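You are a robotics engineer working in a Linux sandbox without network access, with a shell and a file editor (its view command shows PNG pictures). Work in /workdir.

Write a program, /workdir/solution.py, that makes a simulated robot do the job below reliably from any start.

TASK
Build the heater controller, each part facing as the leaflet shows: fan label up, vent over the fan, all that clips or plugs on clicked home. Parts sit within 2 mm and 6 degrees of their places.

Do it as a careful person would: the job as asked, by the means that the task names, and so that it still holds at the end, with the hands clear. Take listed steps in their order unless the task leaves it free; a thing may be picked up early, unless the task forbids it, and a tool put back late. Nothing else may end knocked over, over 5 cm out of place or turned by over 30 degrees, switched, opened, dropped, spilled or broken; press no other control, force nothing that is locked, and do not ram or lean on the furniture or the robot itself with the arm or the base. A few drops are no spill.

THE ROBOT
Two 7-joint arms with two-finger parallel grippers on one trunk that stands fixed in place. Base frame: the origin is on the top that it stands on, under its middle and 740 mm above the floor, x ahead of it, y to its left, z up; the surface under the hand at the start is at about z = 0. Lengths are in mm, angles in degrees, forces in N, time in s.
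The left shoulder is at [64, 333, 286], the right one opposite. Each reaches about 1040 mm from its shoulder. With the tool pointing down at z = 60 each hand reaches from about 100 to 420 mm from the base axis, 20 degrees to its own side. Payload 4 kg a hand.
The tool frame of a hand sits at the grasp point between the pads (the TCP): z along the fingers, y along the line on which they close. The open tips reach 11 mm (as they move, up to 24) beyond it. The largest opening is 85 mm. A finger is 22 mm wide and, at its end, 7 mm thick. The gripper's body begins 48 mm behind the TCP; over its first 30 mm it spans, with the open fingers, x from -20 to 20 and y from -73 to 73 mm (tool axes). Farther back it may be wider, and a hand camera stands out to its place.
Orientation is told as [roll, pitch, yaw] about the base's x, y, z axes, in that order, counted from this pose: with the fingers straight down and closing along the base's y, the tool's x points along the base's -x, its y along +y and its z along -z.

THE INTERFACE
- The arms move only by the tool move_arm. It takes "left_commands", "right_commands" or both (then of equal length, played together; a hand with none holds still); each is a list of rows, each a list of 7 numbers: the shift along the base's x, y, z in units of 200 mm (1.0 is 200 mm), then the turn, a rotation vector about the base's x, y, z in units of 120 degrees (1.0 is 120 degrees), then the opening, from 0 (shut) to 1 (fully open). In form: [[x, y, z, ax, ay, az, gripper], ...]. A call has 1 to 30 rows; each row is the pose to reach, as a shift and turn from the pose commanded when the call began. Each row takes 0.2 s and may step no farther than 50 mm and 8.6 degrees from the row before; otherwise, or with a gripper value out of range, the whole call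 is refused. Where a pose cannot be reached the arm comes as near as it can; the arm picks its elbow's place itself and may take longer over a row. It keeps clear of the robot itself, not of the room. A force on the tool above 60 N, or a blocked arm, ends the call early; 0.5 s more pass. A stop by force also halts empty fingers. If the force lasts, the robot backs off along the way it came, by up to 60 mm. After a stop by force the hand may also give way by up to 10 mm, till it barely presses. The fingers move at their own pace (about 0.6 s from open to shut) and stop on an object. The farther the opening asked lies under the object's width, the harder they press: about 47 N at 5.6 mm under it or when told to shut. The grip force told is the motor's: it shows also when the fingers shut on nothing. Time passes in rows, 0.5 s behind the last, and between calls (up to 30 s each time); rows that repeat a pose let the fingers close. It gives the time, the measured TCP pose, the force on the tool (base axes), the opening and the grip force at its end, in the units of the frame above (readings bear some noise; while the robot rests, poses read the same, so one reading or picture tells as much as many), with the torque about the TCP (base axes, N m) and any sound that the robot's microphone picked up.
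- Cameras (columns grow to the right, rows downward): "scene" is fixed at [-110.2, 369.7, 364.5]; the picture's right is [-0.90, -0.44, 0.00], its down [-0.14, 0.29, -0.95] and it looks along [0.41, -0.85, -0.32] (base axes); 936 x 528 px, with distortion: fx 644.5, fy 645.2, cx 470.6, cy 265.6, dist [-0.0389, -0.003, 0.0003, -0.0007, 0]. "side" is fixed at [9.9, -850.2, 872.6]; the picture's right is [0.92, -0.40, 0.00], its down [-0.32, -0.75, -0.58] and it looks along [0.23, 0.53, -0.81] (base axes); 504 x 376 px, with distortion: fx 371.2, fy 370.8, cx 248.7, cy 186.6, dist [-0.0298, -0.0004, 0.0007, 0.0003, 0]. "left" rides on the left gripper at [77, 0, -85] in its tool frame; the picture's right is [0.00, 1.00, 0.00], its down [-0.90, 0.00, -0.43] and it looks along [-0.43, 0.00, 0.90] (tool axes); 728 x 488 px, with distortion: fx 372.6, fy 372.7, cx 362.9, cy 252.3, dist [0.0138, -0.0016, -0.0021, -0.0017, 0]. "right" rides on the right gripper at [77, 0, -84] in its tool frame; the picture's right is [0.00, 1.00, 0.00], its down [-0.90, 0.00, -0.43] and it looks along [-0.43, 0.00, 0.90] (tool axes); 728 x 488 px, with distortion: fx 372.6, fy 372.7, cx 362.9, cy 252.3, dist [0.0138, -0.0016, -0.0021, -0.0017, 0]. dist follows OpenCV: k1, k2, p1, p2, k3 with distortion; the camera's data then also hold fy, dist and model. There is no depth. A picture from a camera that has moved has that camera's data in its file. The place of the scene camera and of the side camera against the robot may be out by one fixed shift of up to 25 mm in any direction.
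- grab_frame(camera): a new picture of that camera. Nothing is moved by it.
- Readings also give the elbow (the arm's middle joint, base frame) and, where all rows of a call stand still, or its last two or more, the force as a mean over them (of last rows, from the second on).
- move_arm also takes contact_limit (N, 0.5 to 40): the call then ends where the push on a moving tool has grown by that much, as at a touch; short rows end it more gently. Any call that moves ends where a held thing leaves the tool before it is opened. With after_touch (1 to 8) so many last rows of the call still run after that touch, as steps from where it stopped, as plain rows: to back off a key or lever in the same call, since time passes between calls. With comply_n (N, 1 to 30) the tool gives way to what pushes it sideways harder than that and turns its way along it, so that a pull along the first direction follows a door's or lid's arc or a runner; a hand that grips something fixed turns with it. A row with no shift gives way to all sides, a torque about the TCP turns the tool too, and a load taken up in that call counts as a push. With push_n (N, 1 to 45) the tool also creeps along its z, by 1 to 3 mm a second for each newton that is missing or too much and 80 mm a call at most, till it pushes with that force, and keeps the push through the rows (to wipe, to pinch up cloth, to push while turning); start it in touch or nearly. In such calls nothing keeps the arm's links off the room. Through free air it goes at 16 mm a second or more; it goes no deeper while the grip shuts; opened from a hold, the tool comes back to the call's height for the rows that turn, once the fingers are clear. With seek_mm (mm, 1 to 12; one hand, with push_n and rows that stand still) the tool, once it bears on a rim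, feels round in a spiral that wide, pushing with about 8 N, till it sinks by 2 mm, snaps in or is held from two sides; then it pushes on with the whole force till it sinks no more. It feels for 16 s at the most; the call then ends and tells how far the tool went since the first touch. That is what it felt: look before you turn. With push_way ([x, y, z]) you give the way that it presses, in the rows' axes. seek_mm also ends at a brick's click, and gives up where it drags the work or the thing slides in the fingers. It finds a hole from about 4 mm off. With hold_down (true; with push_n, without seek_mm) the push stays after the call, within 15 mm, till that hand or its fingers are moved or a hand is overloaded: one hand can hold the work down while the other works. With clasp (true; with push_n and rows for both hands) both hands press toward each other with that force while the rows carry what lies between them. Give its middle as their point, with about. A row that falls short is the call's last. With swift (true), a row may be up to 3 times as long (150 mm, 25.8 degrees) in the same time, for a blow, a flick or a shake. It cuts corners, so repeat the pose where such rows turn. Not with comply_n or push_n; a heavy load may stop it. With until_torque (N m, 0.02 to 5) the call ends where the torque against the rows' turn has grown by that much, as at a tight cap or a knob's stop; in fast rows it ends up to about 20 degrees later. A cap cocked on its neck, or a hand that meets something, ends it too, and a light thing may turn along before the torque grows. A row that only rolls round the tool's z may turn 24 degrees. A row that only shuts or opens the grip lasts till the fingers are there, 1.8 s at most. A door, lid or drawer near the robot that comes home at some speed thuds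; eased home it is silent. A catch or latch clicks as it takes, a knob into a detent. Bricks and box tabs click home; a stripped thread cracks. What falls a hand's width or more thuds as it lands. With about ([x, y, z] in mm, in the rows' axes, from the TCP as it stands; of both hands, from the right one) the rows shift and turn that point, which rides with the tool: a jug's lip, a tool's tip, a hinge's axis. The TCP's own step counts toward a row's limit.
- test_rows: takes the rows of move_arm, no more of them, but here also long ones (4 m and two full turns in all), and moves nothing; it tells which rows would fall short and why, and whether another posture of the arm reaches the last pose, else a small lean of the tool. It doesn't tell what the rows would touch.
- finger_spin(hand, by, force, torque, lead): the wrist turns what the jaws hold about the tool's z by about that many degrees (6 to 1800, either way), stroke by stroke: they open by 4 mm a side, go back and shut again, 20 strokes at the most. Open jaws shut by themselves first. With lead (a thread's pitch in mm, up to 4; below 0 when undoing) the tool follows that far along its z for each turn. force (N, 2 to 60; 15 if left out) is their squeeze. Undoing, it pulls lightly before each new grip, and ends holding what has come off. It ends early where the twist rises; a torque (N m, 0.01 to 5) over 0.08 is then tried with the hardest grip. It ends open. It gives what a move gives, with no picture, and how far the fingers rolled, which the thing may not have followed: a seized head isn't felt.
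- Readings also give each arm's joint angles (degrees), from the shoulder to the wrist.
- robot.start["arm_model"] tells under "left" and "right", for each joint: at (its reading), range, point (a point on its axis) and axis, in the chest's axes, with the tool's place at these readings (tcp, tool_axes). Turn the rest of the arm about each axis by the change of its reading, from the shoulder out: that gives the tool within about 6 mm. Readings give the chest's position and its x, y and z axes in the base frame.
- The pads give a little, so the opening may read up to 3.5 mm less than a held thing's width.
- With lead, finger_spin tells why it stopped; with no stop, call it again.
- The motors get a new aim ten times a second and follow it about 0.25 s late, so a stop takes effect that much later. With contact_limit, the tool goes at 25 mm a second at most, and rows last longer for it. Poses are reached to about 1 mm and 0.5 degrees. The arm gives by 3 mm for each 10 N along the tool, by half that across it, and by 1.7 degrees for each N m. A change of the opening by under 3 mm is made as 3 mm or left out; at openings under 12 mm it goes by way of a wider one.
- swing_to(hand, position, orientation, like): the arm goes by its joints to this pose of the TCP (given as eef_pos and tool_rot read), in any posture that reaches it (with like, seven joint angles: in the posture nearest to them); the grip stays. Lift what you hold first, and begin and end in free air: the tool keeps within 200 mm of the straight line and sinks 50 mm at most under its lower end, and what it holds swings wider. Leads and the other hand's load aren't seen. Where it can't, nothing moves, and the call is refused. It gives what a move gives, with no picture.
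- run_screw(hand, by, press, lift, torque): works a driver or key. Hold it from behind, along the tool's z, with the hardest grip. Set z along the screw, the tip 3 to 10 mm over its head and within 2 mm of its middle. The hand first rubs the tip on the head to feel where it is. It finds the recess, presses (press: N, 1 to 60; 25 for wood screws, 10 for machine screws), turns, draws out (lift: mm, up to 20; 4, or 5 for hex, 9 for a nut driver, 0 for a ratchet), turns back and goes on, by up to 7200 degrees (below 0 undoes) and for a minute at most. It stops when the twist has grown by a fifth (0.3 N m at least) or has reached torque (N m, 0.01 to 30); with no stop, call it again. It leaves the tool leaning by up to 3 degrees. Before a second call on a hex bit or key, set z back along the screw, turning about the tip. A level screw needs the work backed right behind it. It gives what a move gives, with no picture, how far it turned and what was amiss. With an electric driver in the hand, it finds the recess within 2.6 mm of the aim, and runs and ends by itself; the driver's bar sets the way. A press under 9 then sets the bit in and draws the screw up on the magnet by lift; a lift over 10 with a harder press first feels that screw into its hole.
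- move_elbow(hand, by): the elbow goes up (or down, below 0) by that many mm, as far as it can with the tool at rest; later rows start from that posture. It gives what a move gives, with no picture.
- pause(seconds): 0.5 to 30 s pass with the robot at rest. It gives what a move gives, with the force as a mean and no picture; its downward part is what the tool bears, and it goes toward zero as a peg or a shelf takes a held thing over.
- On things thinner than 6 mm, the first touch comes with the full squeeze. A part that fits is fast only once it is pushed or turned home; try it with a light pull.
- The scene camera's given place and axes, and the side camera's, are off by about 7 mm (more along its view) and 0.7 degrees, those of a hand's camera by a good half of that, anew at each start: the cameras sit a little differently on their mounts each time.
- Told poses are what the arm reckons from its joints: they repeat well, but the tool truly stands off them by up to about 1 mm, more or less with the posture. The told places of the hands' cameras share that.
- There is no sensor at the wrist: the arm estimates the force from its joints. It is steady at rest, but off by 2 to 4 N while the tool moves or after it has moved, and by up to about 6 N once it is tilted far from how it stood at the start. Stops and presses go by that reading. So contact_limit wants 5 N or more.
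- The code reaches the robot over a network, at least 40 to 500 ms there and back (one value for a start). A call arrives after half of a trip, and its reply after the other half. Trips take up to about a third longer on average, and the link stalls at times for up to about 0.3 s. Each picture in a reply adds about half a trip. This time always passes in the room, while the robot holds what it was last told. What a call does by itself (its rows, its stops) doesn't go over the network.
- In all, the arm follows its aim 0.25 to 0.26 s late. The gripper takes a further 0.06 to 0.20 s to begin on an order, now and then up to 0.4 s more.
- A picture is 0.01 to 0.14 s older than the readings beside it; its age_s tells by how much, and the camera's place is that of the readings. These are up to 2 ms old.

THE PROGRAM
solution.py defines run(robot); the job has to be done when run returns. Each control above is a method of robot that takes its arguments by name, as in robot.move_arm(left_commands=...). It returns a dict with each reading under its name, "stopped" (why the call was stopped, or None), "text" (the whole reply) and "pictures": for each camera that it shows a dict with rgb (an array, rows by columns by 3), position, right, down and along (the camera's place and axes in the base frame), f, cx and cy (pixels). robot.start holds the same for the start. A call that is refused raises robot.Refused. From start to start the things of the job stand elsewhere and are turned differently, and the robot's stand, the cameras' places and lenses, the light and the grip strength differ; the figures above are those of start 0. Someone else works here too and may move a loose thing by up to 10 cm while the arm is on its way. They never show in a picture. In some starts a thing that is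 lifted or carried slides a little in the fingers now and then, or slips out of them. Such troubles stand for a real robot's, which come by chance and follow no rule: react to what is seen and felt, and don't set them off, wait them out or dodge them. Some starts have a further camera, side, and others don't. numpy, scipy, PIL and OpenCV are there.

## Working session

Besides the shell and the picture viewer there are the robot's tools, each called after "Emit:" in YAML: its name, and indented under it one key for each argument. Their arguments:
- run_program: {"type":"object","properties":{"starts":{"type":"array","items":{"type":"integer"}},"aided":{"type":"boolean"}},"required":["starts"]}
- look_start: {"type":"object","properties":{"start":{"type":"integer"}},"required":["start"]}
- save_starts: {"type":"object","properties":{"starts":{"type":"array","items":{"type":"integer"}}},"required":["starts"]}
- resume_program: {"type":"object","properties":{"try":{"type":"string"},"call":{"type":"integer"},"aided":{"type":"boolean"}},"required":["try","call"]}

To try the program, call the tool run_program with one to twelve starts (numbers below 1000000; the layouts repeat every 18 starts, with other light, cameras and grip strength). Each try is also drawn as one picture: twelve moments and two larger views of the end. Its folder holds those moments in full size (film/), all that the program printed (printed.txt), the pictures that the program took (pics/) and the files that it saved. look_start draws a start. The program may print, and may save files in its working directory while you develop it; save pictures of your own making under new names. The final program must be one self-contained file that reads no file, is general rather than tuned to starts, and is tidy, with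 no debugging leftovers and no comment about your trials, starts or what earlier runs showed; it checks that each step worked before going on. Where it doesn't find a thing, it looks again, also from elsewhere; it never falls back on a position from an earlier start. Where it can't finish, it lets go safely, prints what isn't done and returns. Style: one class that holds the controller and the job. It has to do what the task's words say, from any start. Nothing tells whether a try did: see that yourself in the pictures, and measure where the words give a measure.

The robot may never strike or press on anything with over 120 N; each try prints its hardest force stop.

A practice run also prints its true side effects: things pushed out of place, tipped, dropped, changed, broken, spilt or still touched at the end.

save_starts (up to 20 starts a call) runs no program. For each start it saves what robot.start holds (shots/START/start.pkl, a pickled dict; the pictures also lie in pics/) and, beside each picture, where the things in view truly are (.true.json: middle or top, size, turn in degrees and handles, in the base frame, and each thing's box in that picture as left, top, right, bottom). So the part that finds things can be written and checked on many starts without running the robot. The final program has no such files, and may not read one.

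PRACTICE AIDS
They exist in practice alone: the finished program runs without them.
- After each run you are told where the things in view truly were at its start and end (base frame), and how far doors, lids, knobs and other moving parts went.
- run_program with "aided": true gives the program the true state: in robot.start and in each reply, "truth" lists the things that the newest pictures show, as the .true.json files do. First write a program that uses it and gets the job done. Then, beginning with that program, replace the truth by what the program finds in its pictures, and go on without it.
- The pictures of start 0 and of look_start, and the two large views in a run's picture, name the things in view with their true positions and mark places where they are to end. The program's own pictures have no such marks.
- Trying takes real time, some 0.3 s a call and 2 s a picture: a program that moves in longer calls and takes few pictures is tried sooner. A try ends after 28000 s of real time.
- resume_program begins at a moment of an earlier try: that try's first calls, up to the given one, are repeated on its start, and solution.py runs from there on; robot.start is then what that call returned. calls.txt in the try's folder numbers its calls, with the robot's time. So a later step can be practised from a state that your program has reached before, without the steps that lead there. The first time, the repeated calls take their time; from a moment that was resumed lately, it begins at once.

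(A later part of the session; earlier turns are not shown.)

Emit:
run_program:
  starts: [0,1,2,3,4,6,8,10,12,14]

```text
start 0: the program ran to its end; ended at 30 s after 18 calls; force stops 0; side effects: none; picture: runs/006_start0/film.png
truly, at the start (base frame, mm): controller base middle [325.0, -390.0, 13.0], turned -90.0 degrees; controller board middle [357.0, -176.0, 17.0], turned -94.0 degrees; cooling fan middle [287.0, -604.0, 10.0], turned 165.0 degrees; power module middle [398.0, -587.0, 11.0], turned 98.0 degrees; humidity sensor middle [200.0, -419.0, 12.0], turned 145.0 degrees; board spacer middle [180.0, -357.0, 5.0], turned -125.0 degrees; board spacer middle [241.0, -295.0, 5.0], turned 35.0 degrees; board spacer middle [442.0, -153.0, 5.0], turned 76.0 degrees; board spacer middle [237.0, -369.0, 5.0], turned -38.0 degrees; board clip middle [105.0, -433.0, 6.0], turned 68.0 degrees; board clip middle [174.0, -30.0, 6.0], turned 100.0 degrees; board clip middle [231.0, -215.0, 6.0], turned -161.0 degrees; board clip middle [448.0, -340.0, 6.0], turned -82.0 degrees; relay middle [190.0, -317.0, 8.0], turned 30.0 degrees; relay middle [410.0, -396.0, 8.0], turned -135.0 degrees; radio module middle [425.0, -93.0, 9.0], turned 17.0 degrees
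truly, at the end (base frame, mm): controller base middle [325.0, -390.0, 13.0], turned -90.0 degrees; controller board middle [357.0, -176.0, 17.0], turned -94.0 degrees; cooling fan middle [287.0, -604.0, 10.0], turned 165.0 degrees; power module middle [398.0, -587.0, 11.0], turned 98.0 degrees; humidity sensor middle [200.0, -419.0, 12.0], turned 145.0 degrees; board spacer middle [180.0, -357.0, 5.0], turned -125.0 degrees; board spacer middle [241.0, -295.0, 5.0], turned 35.0 degrees; board spacer middle [442.0, -153.0, 5.0], turned 76.0 degrees; board spacer middle [237.0, -369.0, 5.0], turned -38.0 degrees; board clip middle [105.0, -433.0, 6.0], turned 68.0 degrees; board clip middle [174.0, -30.0, 6.0], turned 100.0 degrees; board clip middle [231.0, -215.0, 6.0], turned -161.0 degrees; board clip middle [448.0, -340.0, 6.0], turned -82.0 degrees; relay middle [190.0, -317.0, 8.0], turned 30.0 degrees; relay middle [410.0, -396.0, 8.0], turned -135.0 degrees; radio module middle [425.0, -93.0, 9.0], turned 17.0 degrees

start 1: the program ran to its end; ended at 25 s after 18 calls; force stops 0; side effects: none; picture: runs/006_start1/film.png
truly, at the start (base frame, mm): controller base middle [268.0, -426.0, 13.0], turned -148.0 degrees; controller board middle [353.0, -237.0, 17.0], turned -88.0 degrees; cooling fan middle [132.0, -600.0, 10.0], turned 119.0 degrees; power module middle [119.0, -703.0, 11.0], turned 101.0 degrees; humidity sensor middle [149.0, -789.0, 12.0], turned -120.0 degrees; board spacer middle [378.0, -116.0, 5.0], turned 52.0 degrees; board spacer middle [167.0, -96.0, 5.0], turned -11.0 degrees; board spacer middle [409.0, -72.0, 5.0], turned 123.0 degrees; board spacer middle [259.0, -170.0, 5.0], turned 92.0 degrees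; board clip middle [242.0, -220.0, 6.0], turned -142.0 degrees; board clip middle [422.0, -145.0, 6.0], turned -74.0 degrees; board clip middle [347.0, -68.0, 6.0], turned -115.0 degrees; board clip middle [479.0, -123.0, 6.0], turned -149.0 degrees; relay middle [192.0, -244.0, 8.0], turned 119.0 degrees; relay middle [617.0, -139.0, 8.0], turned 83.0 degrees; radio module middle [246.0, -262.0, 9.0], turned -99.0 degrees
truly, at the end (base frame, mm): controller base middle [268.0, -426.0, 13.0], turned -148.0 degrees; controller board middle [353.0, -237.0, 17.0], turned -88.0 degrees; cooling fan middle [132.0, -600.0, 10.0], turned 119.0 degrees; power module middle [119.0, -703.0, 11.0], turned 101.0 degrees; humidity sensor middle [149.0, -789.0, 12.0], turned -120.0 degrees; board spacer middle [378.0, -116.0, 5.0], turned 52.0 degrees; board spacer middle [167.0, -96.0, 5.0], turned -11.0 degrees; board spacer middle [409.0, -72.0, 5.0], turned 123.0 degrees; board spacer middle [259.0, -170.0, 5.0], turned 92.0 degrees; board clip middle [242.0, -220.0, 6.0], turned -142.0 degrees; board clip middle [422.0, -145.0, 6.0], turned -74.0 degrees; board clip middle [347.0, -68.0, 6.0], turned -115.0 degrees; board clip middle [479.0, -123.0, 6.0], turned -149.0 degrees; relay middle [192.0, -244.0, 8.0], turned 119.0 degrees; relay middle [617.0, -139.0, 8.0], turned 83.0 degrees; radio module middle [246.0, -262.0, 9.0], turned -99.0 degrees

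start 2: the program ran to its end; ended at 25 s after 18 calls; force stops 0; side effects: none; picture: runs/006_start2/film.png
truly, at the start (base frame, mm): controller base middle [207.0, 114.0, 13.0], turned -139.0 degrees; controller board middle [400.0, 256.0, 17.0], turned -145.0 degrees; cooling fan middle [152.0, 352.0, 10.0], turned -52.0 degrees; power module middle [-8.0, -88.0, 11.0], turned 170.0 degrees; humidity sensor middle [33.0, 109.0, 12.0], turned 141.0 degrees; board spacer middle [235.0, 329.0, 5.0], turned -17.0 degrees; board spacer middle [99.0, 273.0, 5.0], turned 47.0 degrees; board spacer middle [610.0, 258.0, 5.0], turned -169.0 degrees; board spacer middle [540.0, 165.0, 5.0], turned 115.0 degrees; board clip middle [351.0, 321.0, 6.0], turned -56.0 degrees; board clip middle [95.0, 47.0, 6.0], turned 17.0 degrees; board clip middle [461.0, 215.0, 6.0], turned 69.0 degrees; board clip middle [255.0, 248.0, 6.0], turned -138.0 degrees; relay middle [456.0, 447.0, 8.0], turned 141.0 degrees; relay middle [296.0, 416.0, 8.0], turned 70.0 degrees; radio module middle [619.0, 130.0, 9.0], turned 64.0 degrees
truly, at the end (base frame, mm): controller base middle [207.0, 114.0, 13.0], turned -139.0 degrees; controller board middle [400.0, 256.0, 17.0], turned -145.0 degrees; cooling fan middle [152.0, 352.0, 10.0], turned -52.0 degrees; power module middle [-8.0, -88.0, 11.0], turned 170.0 degrees; humidity sensor middle [33.0, 109.0, 12.0], turned 141.0 degrees; board spacer middle [235.0, 329.0, 5.0], turned -17.0 degrees; board spacer middle [99.0, 273.0, 5.0], turned 47.0 degrees; board spacer middle [610.0, 258.0, 5.0], turned -169.0 degrees; board spacer middle [540.0, 165.0, 5.0], turned 115.0 degrees; board clip middle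 [351.0, 321.0, 6.0], turned -56.0 degrees; board clip middle [95.0, 47.0, 6.0], turned 17.0 degrees; board clip middle [461.0, 215.0, 6.0], turned 69.0 degrees; board clip middle [255.0, 248.0, 6.0], turned -138.0 degrees; relay middle [456.0, 447.0, 8.0], turned 141.0 degrees; relay middle [296.0, 416.0, 8.0], turned 70.0 degrees; radio module middle [619.0, 130.0, 9.0], turned 64.0 degrees

start 3: the program ran to its end; ended at 27 s after 18 calls; force stops 0; side effects: none; picture: runs/006_start3/film.png
truly, at the start (base frame, mm): controller base middle [179.0, 121.0, 13.0], turned 61.0 degrees; controller board middle [433.0, 204.0, 17.0], turned -94.0 degrees; cooling fan middle [357.0, 65.0, 10.0], turned -6.0 degrees; power module middle [116.0, -32.0, 11.0], turned 95.0 degrees; humidity sensor middle [175.0, -85.0, 12.0], turned 167.0 degrees; board spacer middle [248.0, 258.0, 5.0], turned 135.0 degrees; board spacer middle [213.0, 482.0, 5.0], turned 81.0 degrees; board spacer middle [469.0, 344.0, 5.0], turned -28.0 degrees; board spacer middle [313.0, 200.0, 5.0], turned -43.0 degrees; board clip middle [461.0, 400.0, 6.0], turned -39.0 degrees; board clip middle [218.0, -22.0, 6.0], turned -73.0 degrees; board clip middle [493.0, 89.0, 6.0], turned 113.0 degrees; board clip middle [404.0, 372.0, 6.0], turned -87.0 degrees; relay middle [218.0, 360.0, 8.0], turned -115.0 degrees; relay middle [440.0, -42.0, 8.0], turned 70.0 degrees; radio module middle [280.0, 305.0, 9.0], turned -164.0 degrees
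truly, at the end (base frame, mm): controller base middle [179.0, 121.0, 13.0], turned 61.0 degrees; controller board middle [433.0, 204.0, 17.0], turned -94.0 degrees; cooling fan middle [357.0, 65.0, 10.0], turned -6.0 degrees; power module middle [116.0, -32.0, 11.0], turned 95.0 degrees; humidity sensor middle [175.0, -85.0, 12.0], turned 167.0 degrees; board spacer middle [248.0, 258.0, 5.0], turned 135.0 degrees; board spacer middle [213.0, 482.0, 5.0], turned 81.0 degrees; board spacer middle [469.0, 344.0, 5.0], turned -28.0 degrees; board spacer middle [313.0, 200.0, 5.0], turned -43.0 degrees; board clip middle [461.0, 400.0, 6.0], turned -39.0 degrees; board clip middle [218.0, -22.0, 6.0], turned -73.0 degrees; board clip middle [493.0, 89.0, 6.0], turned 113.0 degrees; board clip middle [404.0, 372.0, 6.0], turned -87.0 degrees; relay middle [218.0, 360.0, 8.0], turned -115.0 degrees; relay middle [440.0, -42.0, 8.0], turned 70.0 degrees; radio module middle [280.0, 305.0, 9.0], turned -164.0 degrees

start 4: the program ran to its end; ended at 28 s after 18 calls; force stops 0; side effects: none; picture: runs/006_start4/film.png
truly, at the start (base frame, mm): controller base middle [325.0, -290.0, 13.0], turned -90.0 degrees; controller board middle [409.0, -102.0, 17.0], turned -96.0 degrees; cooling fan middle [102.0, -437.0, 10.0], turned -139.0 degrees; power module middle [205.0, -382.0, 11.0], turned -151.0 degrees; humidity sensor middle [158.0, -604.0, 12.0], turned 48.0 degrees; board spacer middle [272.0, -148.0, 5.0], turned -145.0 degrees; board spacer middle [392.0, -10.0, 5.0], turned 122.0 degrees; board spacer middle [10.0, -82.0, 5.0], turned 51.0 degrees; board spacer middle [429.0, -19.0, 5.0], turned 151.0 degrees; board clip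 middle [353.0, 13.0, 6.0], turned -111.0 degrees; board clip middle [126.0, -218.0, 6.0], turned 142.0 degrees; board clip middle [514.0, -4.0, 6.0], turned -70.0 degrees; board clip middle [550.0, 21.0, 6.0], turned -87.0 degrees; relay middle [216.0, -93.0, 8.0], turned -134.0 degrees; relay middle [180.0, -297.0, 8.0], turned 100.0 degrees; radio module middle [473.0, -107.0, 9.0], turned 8.0 degrees
truly, at the end (base frame, mm): controller base middle [325.0, -290.0, 13.0], turned -90.0 degrees; controller board middle [409.0, -102.0, 17.0], turned -96.0 degrees; cooling fan middle [102.0, -437.0, 10.0], turned -139.0 degrees; power module middle [205.0, -382.0, 11.0], turned -151.0 degrees; humidity sensor middle [158.0, -604.0, 12.0], turned 48.0 degrees; board spacer middle [272.0, -148.0, 5.0], turned -145.0 degrees; board spacer middle [392.0, -10.0, 5.0], turned 122.0 degrees; board spacer middle [10.0, -82.0, 5.0], turned 51.0 degrees; board spacer middle [429.0, -19.0, 5.0], turned 151.0 degrees; board clip middle [353.0, 13.0, 6.0], turned -111.0 degrees; board clip middle [126.0, -218.0, 6.0], turned 142.0 degrees; board clip middle [514.0, -4.0, 6.0], turned -70.0 degrees; board clip middle [550.0, 21.0, 6.0], turned -87.0 degrees; relay middle [216.0, -93.0, 8.0], turned -134.0 degrees; relay middle [180.0, -297.0, 8.0], turned 100.0 degrees; radio module middle [473.0, -107.0, 9.0], turned 8.0 degrees

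start 6: the program ran to its end; ended at 28 s after 18 calls; force stops 0; side effects: none; picture: runs/006_start6/film.png
truly, at the start (base frame, mm): controller base middle [324.0, -412.0, 13.0], turned -90.0 degrees; controller board middle [372.0, -245.0, 17.0], turned -90.0 degrees; cooling fan middle [62.0, -675.0, 10.0], turned 83.0 degrees; power module middle [326.0, -580.0, 11.0], turned -113.0 degrees; humidity sensor middle [244.0, -541.0, 12.0], turned 68.0 degrees; board spacer middle [195.0, -452.0, 5.0], turned 63.0 degrees; board spacer middle [51.0, -428.0, 5.0], turned 8.0 degrees; board spacer middle [196.0, -276.0, 5.0], turned 131.0 degrees; board spacer middle [438.0, -144.0, 5.0], turned 31.0 degrees; board clip middle [228.0, -105.0, 6.0], turned -70.0 degrees; board clip middle [236.0, -497.0, 6.0], turned -157.0 degrees; board clip middle [282.0, -230.0, 6.0], turned -156.0 degrees; board clip middle [462.0, -338.0, 6.0], turned -22.0 degrees; relay middle [412.0, -519.0, 8.0], turned -38.0 degrees; relay middle [114.0, -403.0, 8.0], turned 45.0 degrees; radio module middle [237.0, -161.0, 9.0], turned 108.0 degrees
truly, at the end (base frame, mm): controller base middle [324.0, -412.0, 13.0], turned -90.0 degrees; controller board middle [372.0, -245.0, 17.0], turned -90.0 degrees; cooling fan middle [62.0, -675.0, 10.0], turned 83.0 degrees; power module middle [326.0, -580.0, 11.0], turned -113.0 degrees; humidity sensor middle [244.0, -541.0, 12.0], turned 68.0 degrees; board spacer middle [195.0, -452.0, 5.0], turned 63.0 degrees; board spacer middle [51.0, -428.0, 5.0], turned 8.0 degrees; board spacer middle [196.0, -276.0, 5.0], turned 131.0 degrees; board spacer middle [438.0, -144.0, 5.0], turned 31.0 degrees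; board clip middle [228.0, -105.0, 6.0], turned -70.0 degrees; board clip middle [236.0, -497.0, 6.0], turned -157.0 degrees; board clip middle [282.0, -230.0, 6.0], turned -156.0 degrees; board clip middle [462.0, -338.0, 6.0], turned -22.0 degrees; relay middle [412.0, -519.0, 8.0], turned -38.0 degrees; relay middle [114.0, -403.0, 8.0], turned 45.0 degrees; radio module middle [237.0, -161.0, 9.0], turned 108.0 degrees

start 8: the program ran to its end; ended at 25 s after 18 calls; force stops 0; side effects: none; picture: runs/006_start8/film.png
truly, at the start (base frame, mm): controller base middle [328.0, 135.0, 13.0], turned -134.0 degrees; controller board middle [477.0, 230.0, 17.0], turned -135.0 degrees; cooling fan middle [107.0, 86.0, 10.0], turned 98.0 degrees; power module middle [167.0, 142.0, 11.0], turned -151.0 degrees; humidity sensor middle [154.0, 208.0, 12.0], turned 147.0 degrees; board spacer middle [562.0, 334.0, 5.0], turned 11.0 degrees; board spacer middle [561.0, 404.0, 5.0], turned 75.0 degrees; board spacer middle [365.0, 390.0, 5.0], turned 68.0 degrees; board spacer middle [193.0, 301.0, 5.0], turned 88.0 degrees; board clip middle [499.0, 394.0, 6.0], turned 53.0 degrees; board clip middle [375.0, 355.0, 6.0], turned -146.0 degrees; board clip middle [492.0, 517.0, 6.0], turned 158.0 degrees; board clip middle [445.0, 342.0, 6.0], turned 158.0 degrees; relay middle [223.0, 392.0, 8.0], turned -132.0 degrees; relay middle [430.0, 276.0, 8.0], turned 143.0 degrees; radio module middle [197.0, 240.0, 9.0], turned -84.0 degrees
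truly, at the end (base frame, mm): controller base middle [328.0, 135.0, 13.0], turned -134.0 degrees; controller board middle [477.0, 230.0, 17.0], turned -135.0 degrees; cooling fan middle [107.0, 86.0, 10.0], turned 98.0 degrees; power module middle [167.0, 142.0, 11.0], turned -151.0 degrees; humidity sensor middle [154.0, 208.0, 12.0], turned 147.0 degrees; board spacer middle [562.0, 334.0, 5.0], turned 11.0 degrees; board spacer middle [561.0, 404.0, 5.0], turned 75.0 degrees; board spacer middle [365.0, 390.0, 5.0], turned 68.0 degrees; board spacer middle [193.0, 301.0, 5.0], turned 88.0 degrees; board clip middle [499.0, 394.0, 6.0], turned 53.0 degrees; board clip middle [375.0, 355.0, 6.0], turned -146.0 degrees; board clip middle [492.0, 517.0, 6.0], turned 158.0 degrees; board clip middle [445.0, 342.0, 6.0], turned 158.0 degrees; relay middle [223.0, 392.0, 8.0], turned -132.0 degrees; relay middle [430.0, 276.0, 8.0], turned 143.0 degrees; radio module middle [197.0, 240.0, 9.0], turned -84.0 degrees

start 10: the program ran to its end; ended at 29 s after 18 calls; force stops 0; side effects: none; picture: runs/006_start10/film.png
truly, at the start (base frame, mm): controller base middle [323.0, -330.0, 13.0], turned 88.0 degrees; controller board middle [407.0, -134.0, 17.0], turned -106.0 degrees; cooling fan middle [107.0, -431.0, 10.0], turned -67.0 degrees; power module middle [173.0, -578.0, 11.0], turned -162.0 degrees; humidity sensor middle [381.0, -519.0, 12.0], turned -174.0 degrees; board spacer middle [228.0, -470.0, 5.0], turned -51.0 degrees; board spacer middle [181.0, -258.0, 5.0], turned -52.0 degrees; board spacer middle [109.0, -115.0, 5.0], turned -141.0 degrees; board spacer middle [142.0, -103.0, 5.0], turned -82.0 degrees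; board clip middle [287.0, -73.0, 6.0], turned 173.0 degrees; board clip middle [167.0, -423.0, 6.0], turned -96.0 degrees; board clip middle [159.0, -214.0, 6.0], turned 14.0 degrees; board clip middle [395.0, 10.0, 6.0], turned 178.0 degrees; relay middle [218.0, -324.0, 8.0], turned 95.0 degrees; relay middle [490.0, -35.0, 8.0], turned -70.0 degrees; radio module middle [44.0, -76.0, 9.0], turned 163.0 degrees
truly, at the end (base frame, mm): controller base middle [323.0, -330.0, 13.0], turned 88.0 degrees; controller board middle [407.0, -134.0, 17.0], turned -106.0 degrees; cooling fan middle [107.0, -431.0, 10.0], turned -67.0 degrees; power module middle [173.0, -578.0, 11.0], turned -162.0 degrees; humidity sensor middle [381.0, -519.0, 12.0], turned -174.0 degrees; board spacer middle [228.0, -470.0, 5.0], turned -51.0 degrees; board spacer middle [181.0, -258.0, 5.0], turned -52.0 degrees; board spacer middle [109.0, -115.0, 5.0], turned -141.0 degrees; board spacer middle [142.0, -103.0, 5.0], turned -82.0 degrees; board clip middle [287.0, -73.0, 6.0], turned 173.0 degrees; board clip middle [167.0, -423.0, 6.0], turned -96.0 degrees; board clip middle [159.0, -214.0, 6.0], turned 14.0 degrees; board clip middle [395.0, 10.0, 6.0], turned 178.0 degrees; relay middle [218.0, -324.0, 8.0], turned 95.0 degrees; relay middle [490.0, -35.0, 8.0], turned -70.0 degrees; radio module middle [44.0, -76.0, 9.0], turned 163.0 degrees

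start 12: the program ran to its end; ended at 24 s after 18 calls; force stops 0; side effects: none; picture: runs/006_start12/film.png
truly, at the start (base frame, mm): controller base middle [205.0, 6.0, 13.0], turned -86.0 degrees; controller board middle [248.0, 180.0, 17.0], turned -75.0 degrees; cooling fan middle [257.0, -382.0, 10.0], turned -139.0 degrees; power module middle [26.0, -231.0, 11.0], turned -100.0 degrees; humidity sensor middle [91.0, -70.0, 12.0], turned -133.0 degrees; board spacer middle [112.0, 207.0, 5.0], turned -91.0 degrees; board spacer middle [147.0, -135.0, 5.0], turned 63.0 degrees; board spacer middle [352.0, 222.0, 5.0], turned -51.0 degrees; board spacer middle [167.0, 163.0, 5.0], turned 35.0 degrees; board clip middle [326.0, -172.0, 6.0], turned -74.0 degrees; board clip middle [281.0, 298.0, 6.0], turned -73.0 degrees; board clip middle [43.0, 189.0, 6.0], turned -109.0 degrees; board clip middle [173.0, 282.0, 6.0], turned -128.0 degrees; relay middle [374.0, -29.0, 8.0], turned -144.0 degrees; relay middle [344.0, -93.0, 8.0], turned -125.0 degrees; radio module middle [335.0, 89.0, 9.0], turned -20.0 degrees
truly, at the end (base frame, mm): controller base middle [205.0, 6.0, 13.0], turned -86.0 degrees; controller board middle [248.0, 180.0, 17.0], turned -75.0 degrees; cooling fan middle [257.0, -382.0, 10.0], turned -139.0 degrees; power module middle [26.0, -231.0, 11.0], turned -100.0 degrees; humidity sensor middle [91.0, -70.0, 12.0], turned -133.0 degrees; board spacer middle [112.0, 207.0, 5.0], turned -91.0 degrees; board spacer middle [147.0, -135.0, 5.0], turned 63.0 degrees; board spacer middle [352.0, 222.0, 5.0], turned -51.0 degrees; board spacer middle [167.0, 163.0, 5.0], turned 35.0 degrees; board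 clip middle [326.0, -172.0, 6.0], turned -74.0 degrees; board clip middle [281.0, 298.0, 6.0], turned -73.0 degrees; board clip middle [43.0, 189.0, 6.0], turned -109.0 degrees; board clip middle [173.0, 282.0, 6.0], turned -128.0 degrees; relay middle [374.0, -29.0, 8.0], turned -144.0 degrees; relay middle [344.0, -93.0, 8.0], turned -125.0 degrees; radio module middle [335.0, 89.0, 9.0], turned -20.0 degrees

start 14: the program ran to its end; ended at 24 s after 18 calls; force stops 0; side effects: none; picture: runs/006_start14/film.png
truly, at the start (base frame, mm): controller base middle [333.0, -422.0, 13.0], turned -85.0 degrees; controller board middle [434.0, -245.0, 17.0], turned -102.0 degrees; cooling fan middle [72.0, -651.0, 10.0], turned -45.0 degrees; power module middle [52.0, -569.0, 11.0], turned -170.0 degrees; humidity sensor middle [235.0, -832.0, 12.0], turned 49.0 degrees; board spacer middle [175.0, -405.0, 5.0], turned -104.0 degrees; board spacer middle [152.0, -176.0, 5.0], turned -179.0 degrees; board spacer middle [460.0, -158.0, 5.0], turned -49.0 degrees; board clip middle [233.0, -258.0, 6.0], turned 86.0 degrees; board clip middle [127.0, -568.0, 6.0], turned 104.0 degrees; board clip middle [456.0, -340.0, 6.0], turned -157.0 degrees; board clip middle [265.0, -78.0, 6.0], turned 86.0 degrees; relay middle [295.0, -241.0, 8.0], turned -35.0 degrees; relay middle [359.0, -49.0, 8.0], turned -62.0 degrees; radio module middle [61.0, -224.0, 9.0], turned 53.0 degrees; terminal plug middle [249.0, -166.0, 6.0], turned -95.0 degrees
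truly, at the end (base frame, mm): controller base middle [333.0, -422.0, 13.0], turned -85.0 degrees; controller board middle [434.0, -245.0, 17.0], turned -102.0 degrees; cooling fan middle [72.0, -651.0, 10.0], turned -45.0 degrees; power module middle [52.0, -569.0, 11.0], turned -170.0 degrees; humidity sensor middle [235.0, -832.0, 12.0], turned 49.0 degrees; board spacer middle [175.0, -405.0, 5.0], turned -104.0 degrees; board spacer middle [191.0, -288.0, 5.0], turned -112.0 degrees; board spacer middle [152.0, -176.0, 5.0], turned -179.0 degrees; board spacer middle [460.0, -158.0, 5.0], turned -49.0 degrees; board clip middle [233.0, -258.0, 6.0], turned 86.0 degrees; board clip middle [127.0, -568.0, 6.0], turned 104.0 degrees; board clip middle [456.0, -340.0, 6.0], turned -157.0 degrees; board clip middle [265.0, -78.0, 6.0], turned 86.0 degrees; relay middle [295.0, -241.0, 8.0], turned -35.0 degrees; relay middle [359.0, -49.0, 8.0], turned -62.0 degrees; radio module middle [61.0, -224.0, 9.0], turned 53.0 degrees
```

```bash
ls /workdir/runs
```

```text
002_start0
003_start0
004_start0
005_start0
006_start0
006_start1
006_start10
006_start12
006_start14
006_start2
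006_start3
006_start4
006_start6
006_start8
```

```bash
cd /workdir && ls && ls dev runs
```

```text
dev
pics
runs
shots
solution.py
start0
dev:
ba.py
e1.py
e2.py
e3.py
e4.py
e5.py
fit1.py
fit2.py
geo.py
hand.py
mont.py
p_head.py
p_vision.py
shapefit.py
xlib.py

runs:
002_start0
003_start0
004_start0
005_start0
006_start0
006_start1
006_start10
006_start12
006_start14
006_start2
006_start3
006_start4
006_start6
006_start8
```

```bash
cd /workdir && cat dev/p_head.py dev/p_vision.py
```

```text
from types import SimpleNamespace

import cv2
import numpy as np
from scipy.spatial.transform import Rotation

# Materials: the colour of a face that looks up and of one that does not, with the bench balanced.
MATERIALS = {
    'bench': ((120, 150, 125), (120, 150, 125)),
    'unknown': ((0, 0, 0), (0, 0, 0)),
    'grey': ((165, 162, 168), (65, 64, 66)),
    'black': ((60, 56, 60), (30, 30, 30)),
    'hole': ((20, 18, 16), (20, 18, 16)),
    'white': ((230, 225, 215), (120, 118, 105)),
    'metal': ((185, 182, 180), (110, 105, 100)),
    'orange': ((230, 115, 50), (130, 55, 15)),
    'yellow': ((225, 185, 50), (130, 105, 20)),
    'red': ((200, 65, 65), (110, 28, 25)),
    'blue': ((55, 100, 190), (25, 55, 105)),
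    'purple': ((135, 90, 185), (55, 35, 85)),
    'lime': ((100, 215, 110), (40, 115, 45)),
    'laminate': ((55, 155, 80), (25, 85, 40)),
    'lcd': ((135, 145, 115), (135, 145, 115)),
    'copper': ((220, 130, 70), (220, 130, 70)),
}
MATERIAL = {name: k for k, name in enumerate(MATERIALS)}
UNKNOWN = MATERIAL['unknown']
COLOURS = np.array([top for top, _ in MATERIALS.values()], float)
FEATURES = np.array([[0.2, 0.7, 0.3], [0.2, -0.7, 0.3], [0.2, 0.0, -0.6]], np.float32)
SHADES = np.array([c for top, side in MATERIALS.values() for c in (side, top)], float) @ FEATURES
CUBE = np.array([[x, y, z] for x in (-1, 1) for y in (-1, 1) for z in (-1, 1)])
ON_BENCH = np.eye(6)[[0, 1, 5]]


def box(material, width, depth, z0, z1, x=0.0, y=0.0):
    return [[x, y, (z0 + z1) / 2, width / 2, depth / 2, (z1 - z0) / 2, 0, MATERIAL[material]]]


def rod(material, diameter, z0, z1, x=0.0, y=0.0):
    return [[x, y, (z0 + z1) / 2, diameter / 2, diameter / 2, (z1 - z0) / 2, 1, MATERIAL[material]]]


def fence(material, width, depth, wall, z0, z1, x=0.0, y=0.0):
    return [solid for s in (1, -1) for solid in
            box(material, width, wall, z0, z1, x, y + s * (depth - wall) / 2)
            + box(material, wall, depth, z0, z1, x + s * (width - wall) / 2, y)]

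# ---------------------------------------------------------------- geometry

def pose(R=None, t=(0, 0, 0)):
    T = np.eye(4)
    if R is not None:
        T[:3, :3] = R
    T[:3, 3] = t
    return T


def turn(axis, degrees):
    vector = np.eye(3)['xyz'.index(axis)] if isinstance(axis, str) else np.asarray(axis, float)
    return pose(cv2.Rodrigues(vector * np.radians(degrees))[0])


def shift(x=0.0, y=0.0, z=0.0):
    return pose(t=(x, y, z))


def inverse(T):
    return pose(T[:3, :3].T, -T[:3, :3].T @ T[:3, 3])


def apply(T, points):
    return np.asarray(points, float) @ T[:3, :3].T + T[:3, 3]


def rotation_vector(R):
    return Rotation.from_matrix(R[:3, :3]).as_rotvec(degrees=True)


def twist(x):
    """A small motion: a shift in mm and a rotation vector in degrees."""
    return pose(cv2.Rodrigues(np.radians(np.asarray(x[3:], float)))[0], x[:3])


def apart(A, B):
    """Distance and angle between two poses."""
    return (np.linalg.norm(A[:3, 3] - B[:3, 3]),
            np.linalg.norm(rotation_vector(A[:3, :3].T @ B[:3, :3])))


def heading(v):
    return np.degrees(np.arctan2(v[1], v[0]))


def wrap(degrees):
    return (degrees + 180.0) % 360.0 - 180.0


# ---------------------------------------------------------------- pictures

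def make_view(picture, camera, white=None):
    """A pinhole picture, balanced so that the bench has its nominal colour."""
    K = np.array([[picture['f'], 0, picture['cx']], [0, picture['fy'], picture['cy']], [0, 0, 1]])
    rgb = np.asarray(picture['rgb'])
    maps = cv2.initUndistortRectifyMap(K, np.asarray(picture['dist'], float), None, K,
                                       rgb.shape[1::-1], cv2.CV_32FC1)
    rgb = cv2.remap(rgb, *maps, cv2.INTER_CUBIC, borderMode=cv2.BORDER_REPLICATE).astype(np.float32)
    r, g, b = rgb[::4, ::4].reshape(-1, 3).T
    bench = (g > 1.1 * r) & (g < 1.6 * r) & (g > 1.04 * b) & (g < 1.45 * b) & (g > 60)
    if white is None or bench.mean() > 0.08:
        seen = np.median([r[bench], g[bench], b[bench]], axis=1) if bench.any() else COLOURS[0]
        white = (COLOURS[0] / seen).astype(np.float32)
    rgb = cv2.GaussianBlur(rgb * white, (0, 0), 0.6)
    return SimpleNamespace(K=K, T=camera, rgb=rgb, white=white, feature=rgb @ FEATURES,
                           size=np.array(rgb.shape[1::-1]), blind=[])


def project(view, points):
    c = apply(inverse(view.T), points)
    return c[..., :2] / np.maximum(c[..., 2:], 1e-3) * view.K[[0, 1], [0, 1]] + view.K[:2, 2]


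def rays(view, pixels):
    n = (np.asarray(pixels, float) - view.K[:2, 2]) / view.K[[0, 1], [0, 1]]
    return np.concatenate([n, np.ones(n.shape[:-1] + (1,))], -1) @ view.T[:3, :3].T


def on_level(view, pixels, z):
    d = rays(view, pixels)
    return view.T[:3, 3] + d * (z - view.T[2, 3]) / np.minimum(d[..., 2:], -1e-3)


def in_picture(view, pixels, border=2):
    return ((pixels >= border) & (pixels <= view.size - 1 - border)).all(-1)


def sample(image, pixels):
    """Bilinear values of a picture at any array of pixel positions."""
    flat = np.asarray(pixels, np.float32).reshape(-1, 2)
    rows = np.resize(flat, (len(flat) // 1024 + 1, 1024, 2))
    values = cv2.remap(image, rows, None, cv2.INTER_LINEAR, borderMode=cv2.BORDER_REPLICATE)
    return values.reshape((-1,) + image.shape[2:])[:len(flat)].reshape(pixels.shape[:-1] + image.shape[2:])


def cast(solids, T, origin, directions):
    """Where rays first meet a model: depth, material, and the height of the surface normal."""
    o = apply(inverse(T), origin)
    d = (directions @ T[:3, :3]).astype(np.float32)
    d[np.abs(d) < 1e-7] = 1e-7
    centre, half = (solids[:, :3] - o).astype(np.float32), solids[:, 3:6].astype(np.float32)
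    middle = [centre[:, k, None] / d[:, k] for k in range(3)]
    spread = [half[:, k, None] / np.abs(d[:, k]) for k in range(3)]
    round_ = solids[:, 6] > 0
    if round_.any():
        c, a = centre[round_], (d[:, :2] ** 2).sum(1)
        miss = (c[:, :1] * d[:, 1] - c[:, 1:2] * d[:, 0]) ** 2 / a
        depth = (half[round_, :1] ** 2 - miss) / a
        middle[0][round_] = middle[1][round_] = c[:, :2] @ d[:, :2].T / a
        spread[0][round_] = spread[1][round_] = np.sign(depth) * np.sqrt(np.abs(depth))
    enter = np.array([m - s for m, s in zip(middle, spread)])
    near = enter.max(0)
    far = np.minimum(np.minimum(middle[0] + spread[0], middle[1] + spread[1]), middle[2] + spread[2])
    near[(near > far) | (near <= 0)] = np.inf
    first, ray = near.argmin(0), np.arange(len(d))
    depth = near[first, ray]
    axis = enter[:, first, ray].argmax(0)
    normal = -np.eye(3)[axis] * np.sign(d)
    curved = round_[first] & (axis < 2) & np.isfinite(depth)
    normal[curved, :2] = ((d[curved, :2] * depth[curved, None] - centre[first[curved], :2])
                          / half[first[curved], :1])
    return depth, solids[first, 7].astype(int), normal @ T[2, :3]


def render(view, scene, pixels):
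    """For each pixel: depth, material (0 is the bench), whether it faces up, and the thing's index."""
    d = rays(view, pixels)
    depth = np.full(len(d), np.inf)
    material, up, owner = np.zeros(len(d), int), np.ones(len(d), bool), np.full(len(d), -1)
    for index, (solids, T) in enumerate(list(scene) + view.blind):
        outline = apply(T, corners(solids))
        near = np.arange(len(d))
        if apply(inverse(view.T), outline)[:, 2].min() > 1:
            outline = project(view, outline)
            near = np.flatnonzero(((pixels >= outline.min(0)) & (pixels <= outline.max(0))).all(1))
        if len(near):
            t, m, nz = cast(solids, T, view.T[:3, 3], d[near])
            won = t < depth[near]
            k = near[won]
            depth[k], material[k], up[k], owner[k] = t[won], m[won], nz[won] > 0.6, index
    return depth, material, up, owner


def bounds(solids):
    return (solids[:, :3] - solids[:, 3:6]).min(0), (solids[:, :3] + solids[:, 3:6]).max(0)


def corners(solids):
    low, high = bounds(solids)
    return np.where(CUBE > 0, high, low)


def edge_points(solids, eye, spacing):
    """Points on a model's edges and outlines as seen from eye: solid, unit position, tangent."""
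    index, unit, tangent = [], [], []

    def line(k, at, axis):
        n = int(min(2 * solids[k, 3 + axis] / spacing, 24))
        points = np.tile(np.asarray(at, float), (n, 1))
        points[:, axis] = (2 * np.arange(n) + 1.0) / max(n, 1) - 1
        index.append(np.full(n, k))
        unit.append(points * np.where(np.arange(3) == axis, 0.92, 1))
        tangent.append(np.tile(np.eye(3)[axis], (n, 1)))

    for k, s in enumerate(solids):
        levels = (1, -1) if s[5] > 0.2 else (1,)
        if s[6]:
            a = np.linspace(0, 2 * np.pi, max(10, int(2 * np.pi * s[3] / spacing)), endpoint=False)
            for z in levels:
                index.append(np.full(len(a), k))
                unit.append(np.c_[np.cos(a), np.sin(a), np.full(len(a), z)])
                tangent.append(np.c_[-np.sin(a), np.cos(a), 0 * a])
            v = eye[:2] - s[:2]
            if np.linalg.norm(v) > s[3]:
                for side in (1, -1):
                    a = np.arctan2(v[1], v[0]) + side * np.arccos(s[3] / np.linalg.norm(v))
                    line(k, (np.cos(a), np.sin(a), 0), 2)
        else:
            for side in (1, -1):
                for z in levels:
                    line(k, (0, side, z), 0)
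                    line(k, (side, 0, z), 1)
                line(k, (side, 1, 0), 2)
                line(k, (side, -1, 0), 2)
    return np.concatenate(index), np.concatenate(unit), np.concatenate(tangent)


def predict_edges(view, solids, T, others=()):
    """The visible edge points of a model, each with the colour step expected across it."""
    eye = apply(inverse(T), view.T[:3, 3])
    spacing = max(1.0, 3.0 * np.linalg.norm(eye) / view.K[0, 0])
    index, unit, tangent = edge_points(solids, eye, spacing)
    points = solids[index, :3] + unit * solids[index, 3:6]
    at = project(view, apply(T, points))
    along = project(view, apply(T, points + 0.1 * tangent)) - at
    along /= np.linalg.norm(along, axis=1, keepdims=True) + 1e-9
    normal = along[:, ::-1] * [1, -1]
    scene = [(solids, T)] + list(others)
    distance = apply(inverse(view.T) @ T, points)[:, 2]
    keep = np.flatnonzero(in_picture(view, at, 4) & (distance > 10))
    keep = keep[render(view, scene, at[keep])[0] > distance[keep] - 0.4]
    probes = at[keep] + np.array([-1.1, -0.1, 0.1, 1.1])[:, None, None] * normal[keep]
    _, material, up, _ = (a.reshape(4, -1) for a in render(view, scene, probes.reshape(-1, 2)))
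    shade = 2 * material + up
    step = SHADES[shade[2]] - SHADES[shade[1]]
    contrast = np.linalg.norm(step, axis=1)
    good = ((shade[0] == shade[1]) & (shade[2] == shade[3]) & (contrast > 6)
            & (material != UNKNOWN).all(0))
    keep = keep[good]
    return SimpleNamespace(view=view, points=points[keep], normal=normal[keep], contrast=contrast[good],
                           step=step[good] / contrast[good, None], index=index[keep], unit=unit[keep])


def match_edges(edges, T, reach):
    """Look along each edge point's normal for its colour step; store where it is and how sure."""
    view, normal = edges.view, edges.normal
    at = project(view, apply(T, edges.points))
    offsets = np.arange(-reach - 1.0, reach + 1.01, 0.5)
    line = at[:, None] + offsets[:, None] * normal[:, None]
    sideways = (normal[:, ::-1] * [1, -1])[:, None]
    profile = sum(sample(view.feature, line + k * sideways) for k in (-1, 0, 1)) / 3
    profile = np.einsum('nsc,nc->ns', profile, edges.step)
    slope, offsets = profile[:, 3:] - profile[:, :-3], offsets[:-3] + 0.75
    inner = slope[:, 1:-1]
    peak = (inner >= slope[:, :-2]) & (inner >= slope[:, 2:])
    best = (peak * inner * np.exp(-(offsets[1:-1] / reach) ** 2)).argmax(1) + 1
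    row = np.arange(len(best))
    a, b, c = slope[row, best - 1], slope[row, best], slope[row, best + 1]
    fraction = np.clip(0.5 * (a - c) / np.minimum(a - 2 * b + c, -1e-6), -0.5, 0.5)
    edges.found = (at * normal).sum(1) + offsets[best] + 0.5 * fraction
    edges.weight = peak[row, best - 1] * np.clip((b - 2.0) / np.minimum(0.3 * edges.contrast + 2, 14), 0, 1)


def edge_error(edges, T):
    return (project(edges.view, apply(T, edges.points)) * edges.normal).sum(1) - edges.found


def refine(views, solids, T, others=(), reaches=(8, 4, 2.5), free=ON_BENCH):
    """Fit a model's pose to its edges. Gives the pose and the share of its edges that were found."""
    free = np.asarray(free)
    for reach in reaches:
        sets = [e for e in (predict_edges(v, solids, T, others) for v in views) if len(e.points)]
        if sum(len(e.points) for e in sets) < 8:
            return T, 0.0
        for edges in sets:
            match_edges(edges, T, reach)
        weight = np.concatenate([e.weight for e in sets])

        def moved(x, T=T):
            return shift(*T[:3, 3]) @ twist(x @ free) @ pose(T[:3, :3])

        def errors(x, sets=sets):
            return np.concatenate([edge_error(e, moved(x)) for e in sets])

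        x, error = robust_solve(errors, len(free), weight, np.geomspace(0.6 * reach, 0.25 * reach, 4))
        T = moved(x)
    return T, float(np.mean(weight * np.exp(-0.5 * (error / 0.9) ** 2)))


def robust_solve(errors, count, weight, scales, stiffness=0.02):
    """Reweighted least squares on a linearised problem; gives the solution and its errors."""
    start = errors(np.zeros(count))
    J = np.array([errors(0.1 * e) - start for e in np.eye(count)]).T / 0.1
    x = np.zeros(count)
    for scale in np.repeat(scales, 2):
        w = weight / (1 + ((start + J @ x) / scale) ** 2) ** 2
        x = -np.linalg.solve(J.T @ (J * w[:, None]) + np.eye(count) * stiffness, J.T @ (w * start))
    return x, start + J @ x
```

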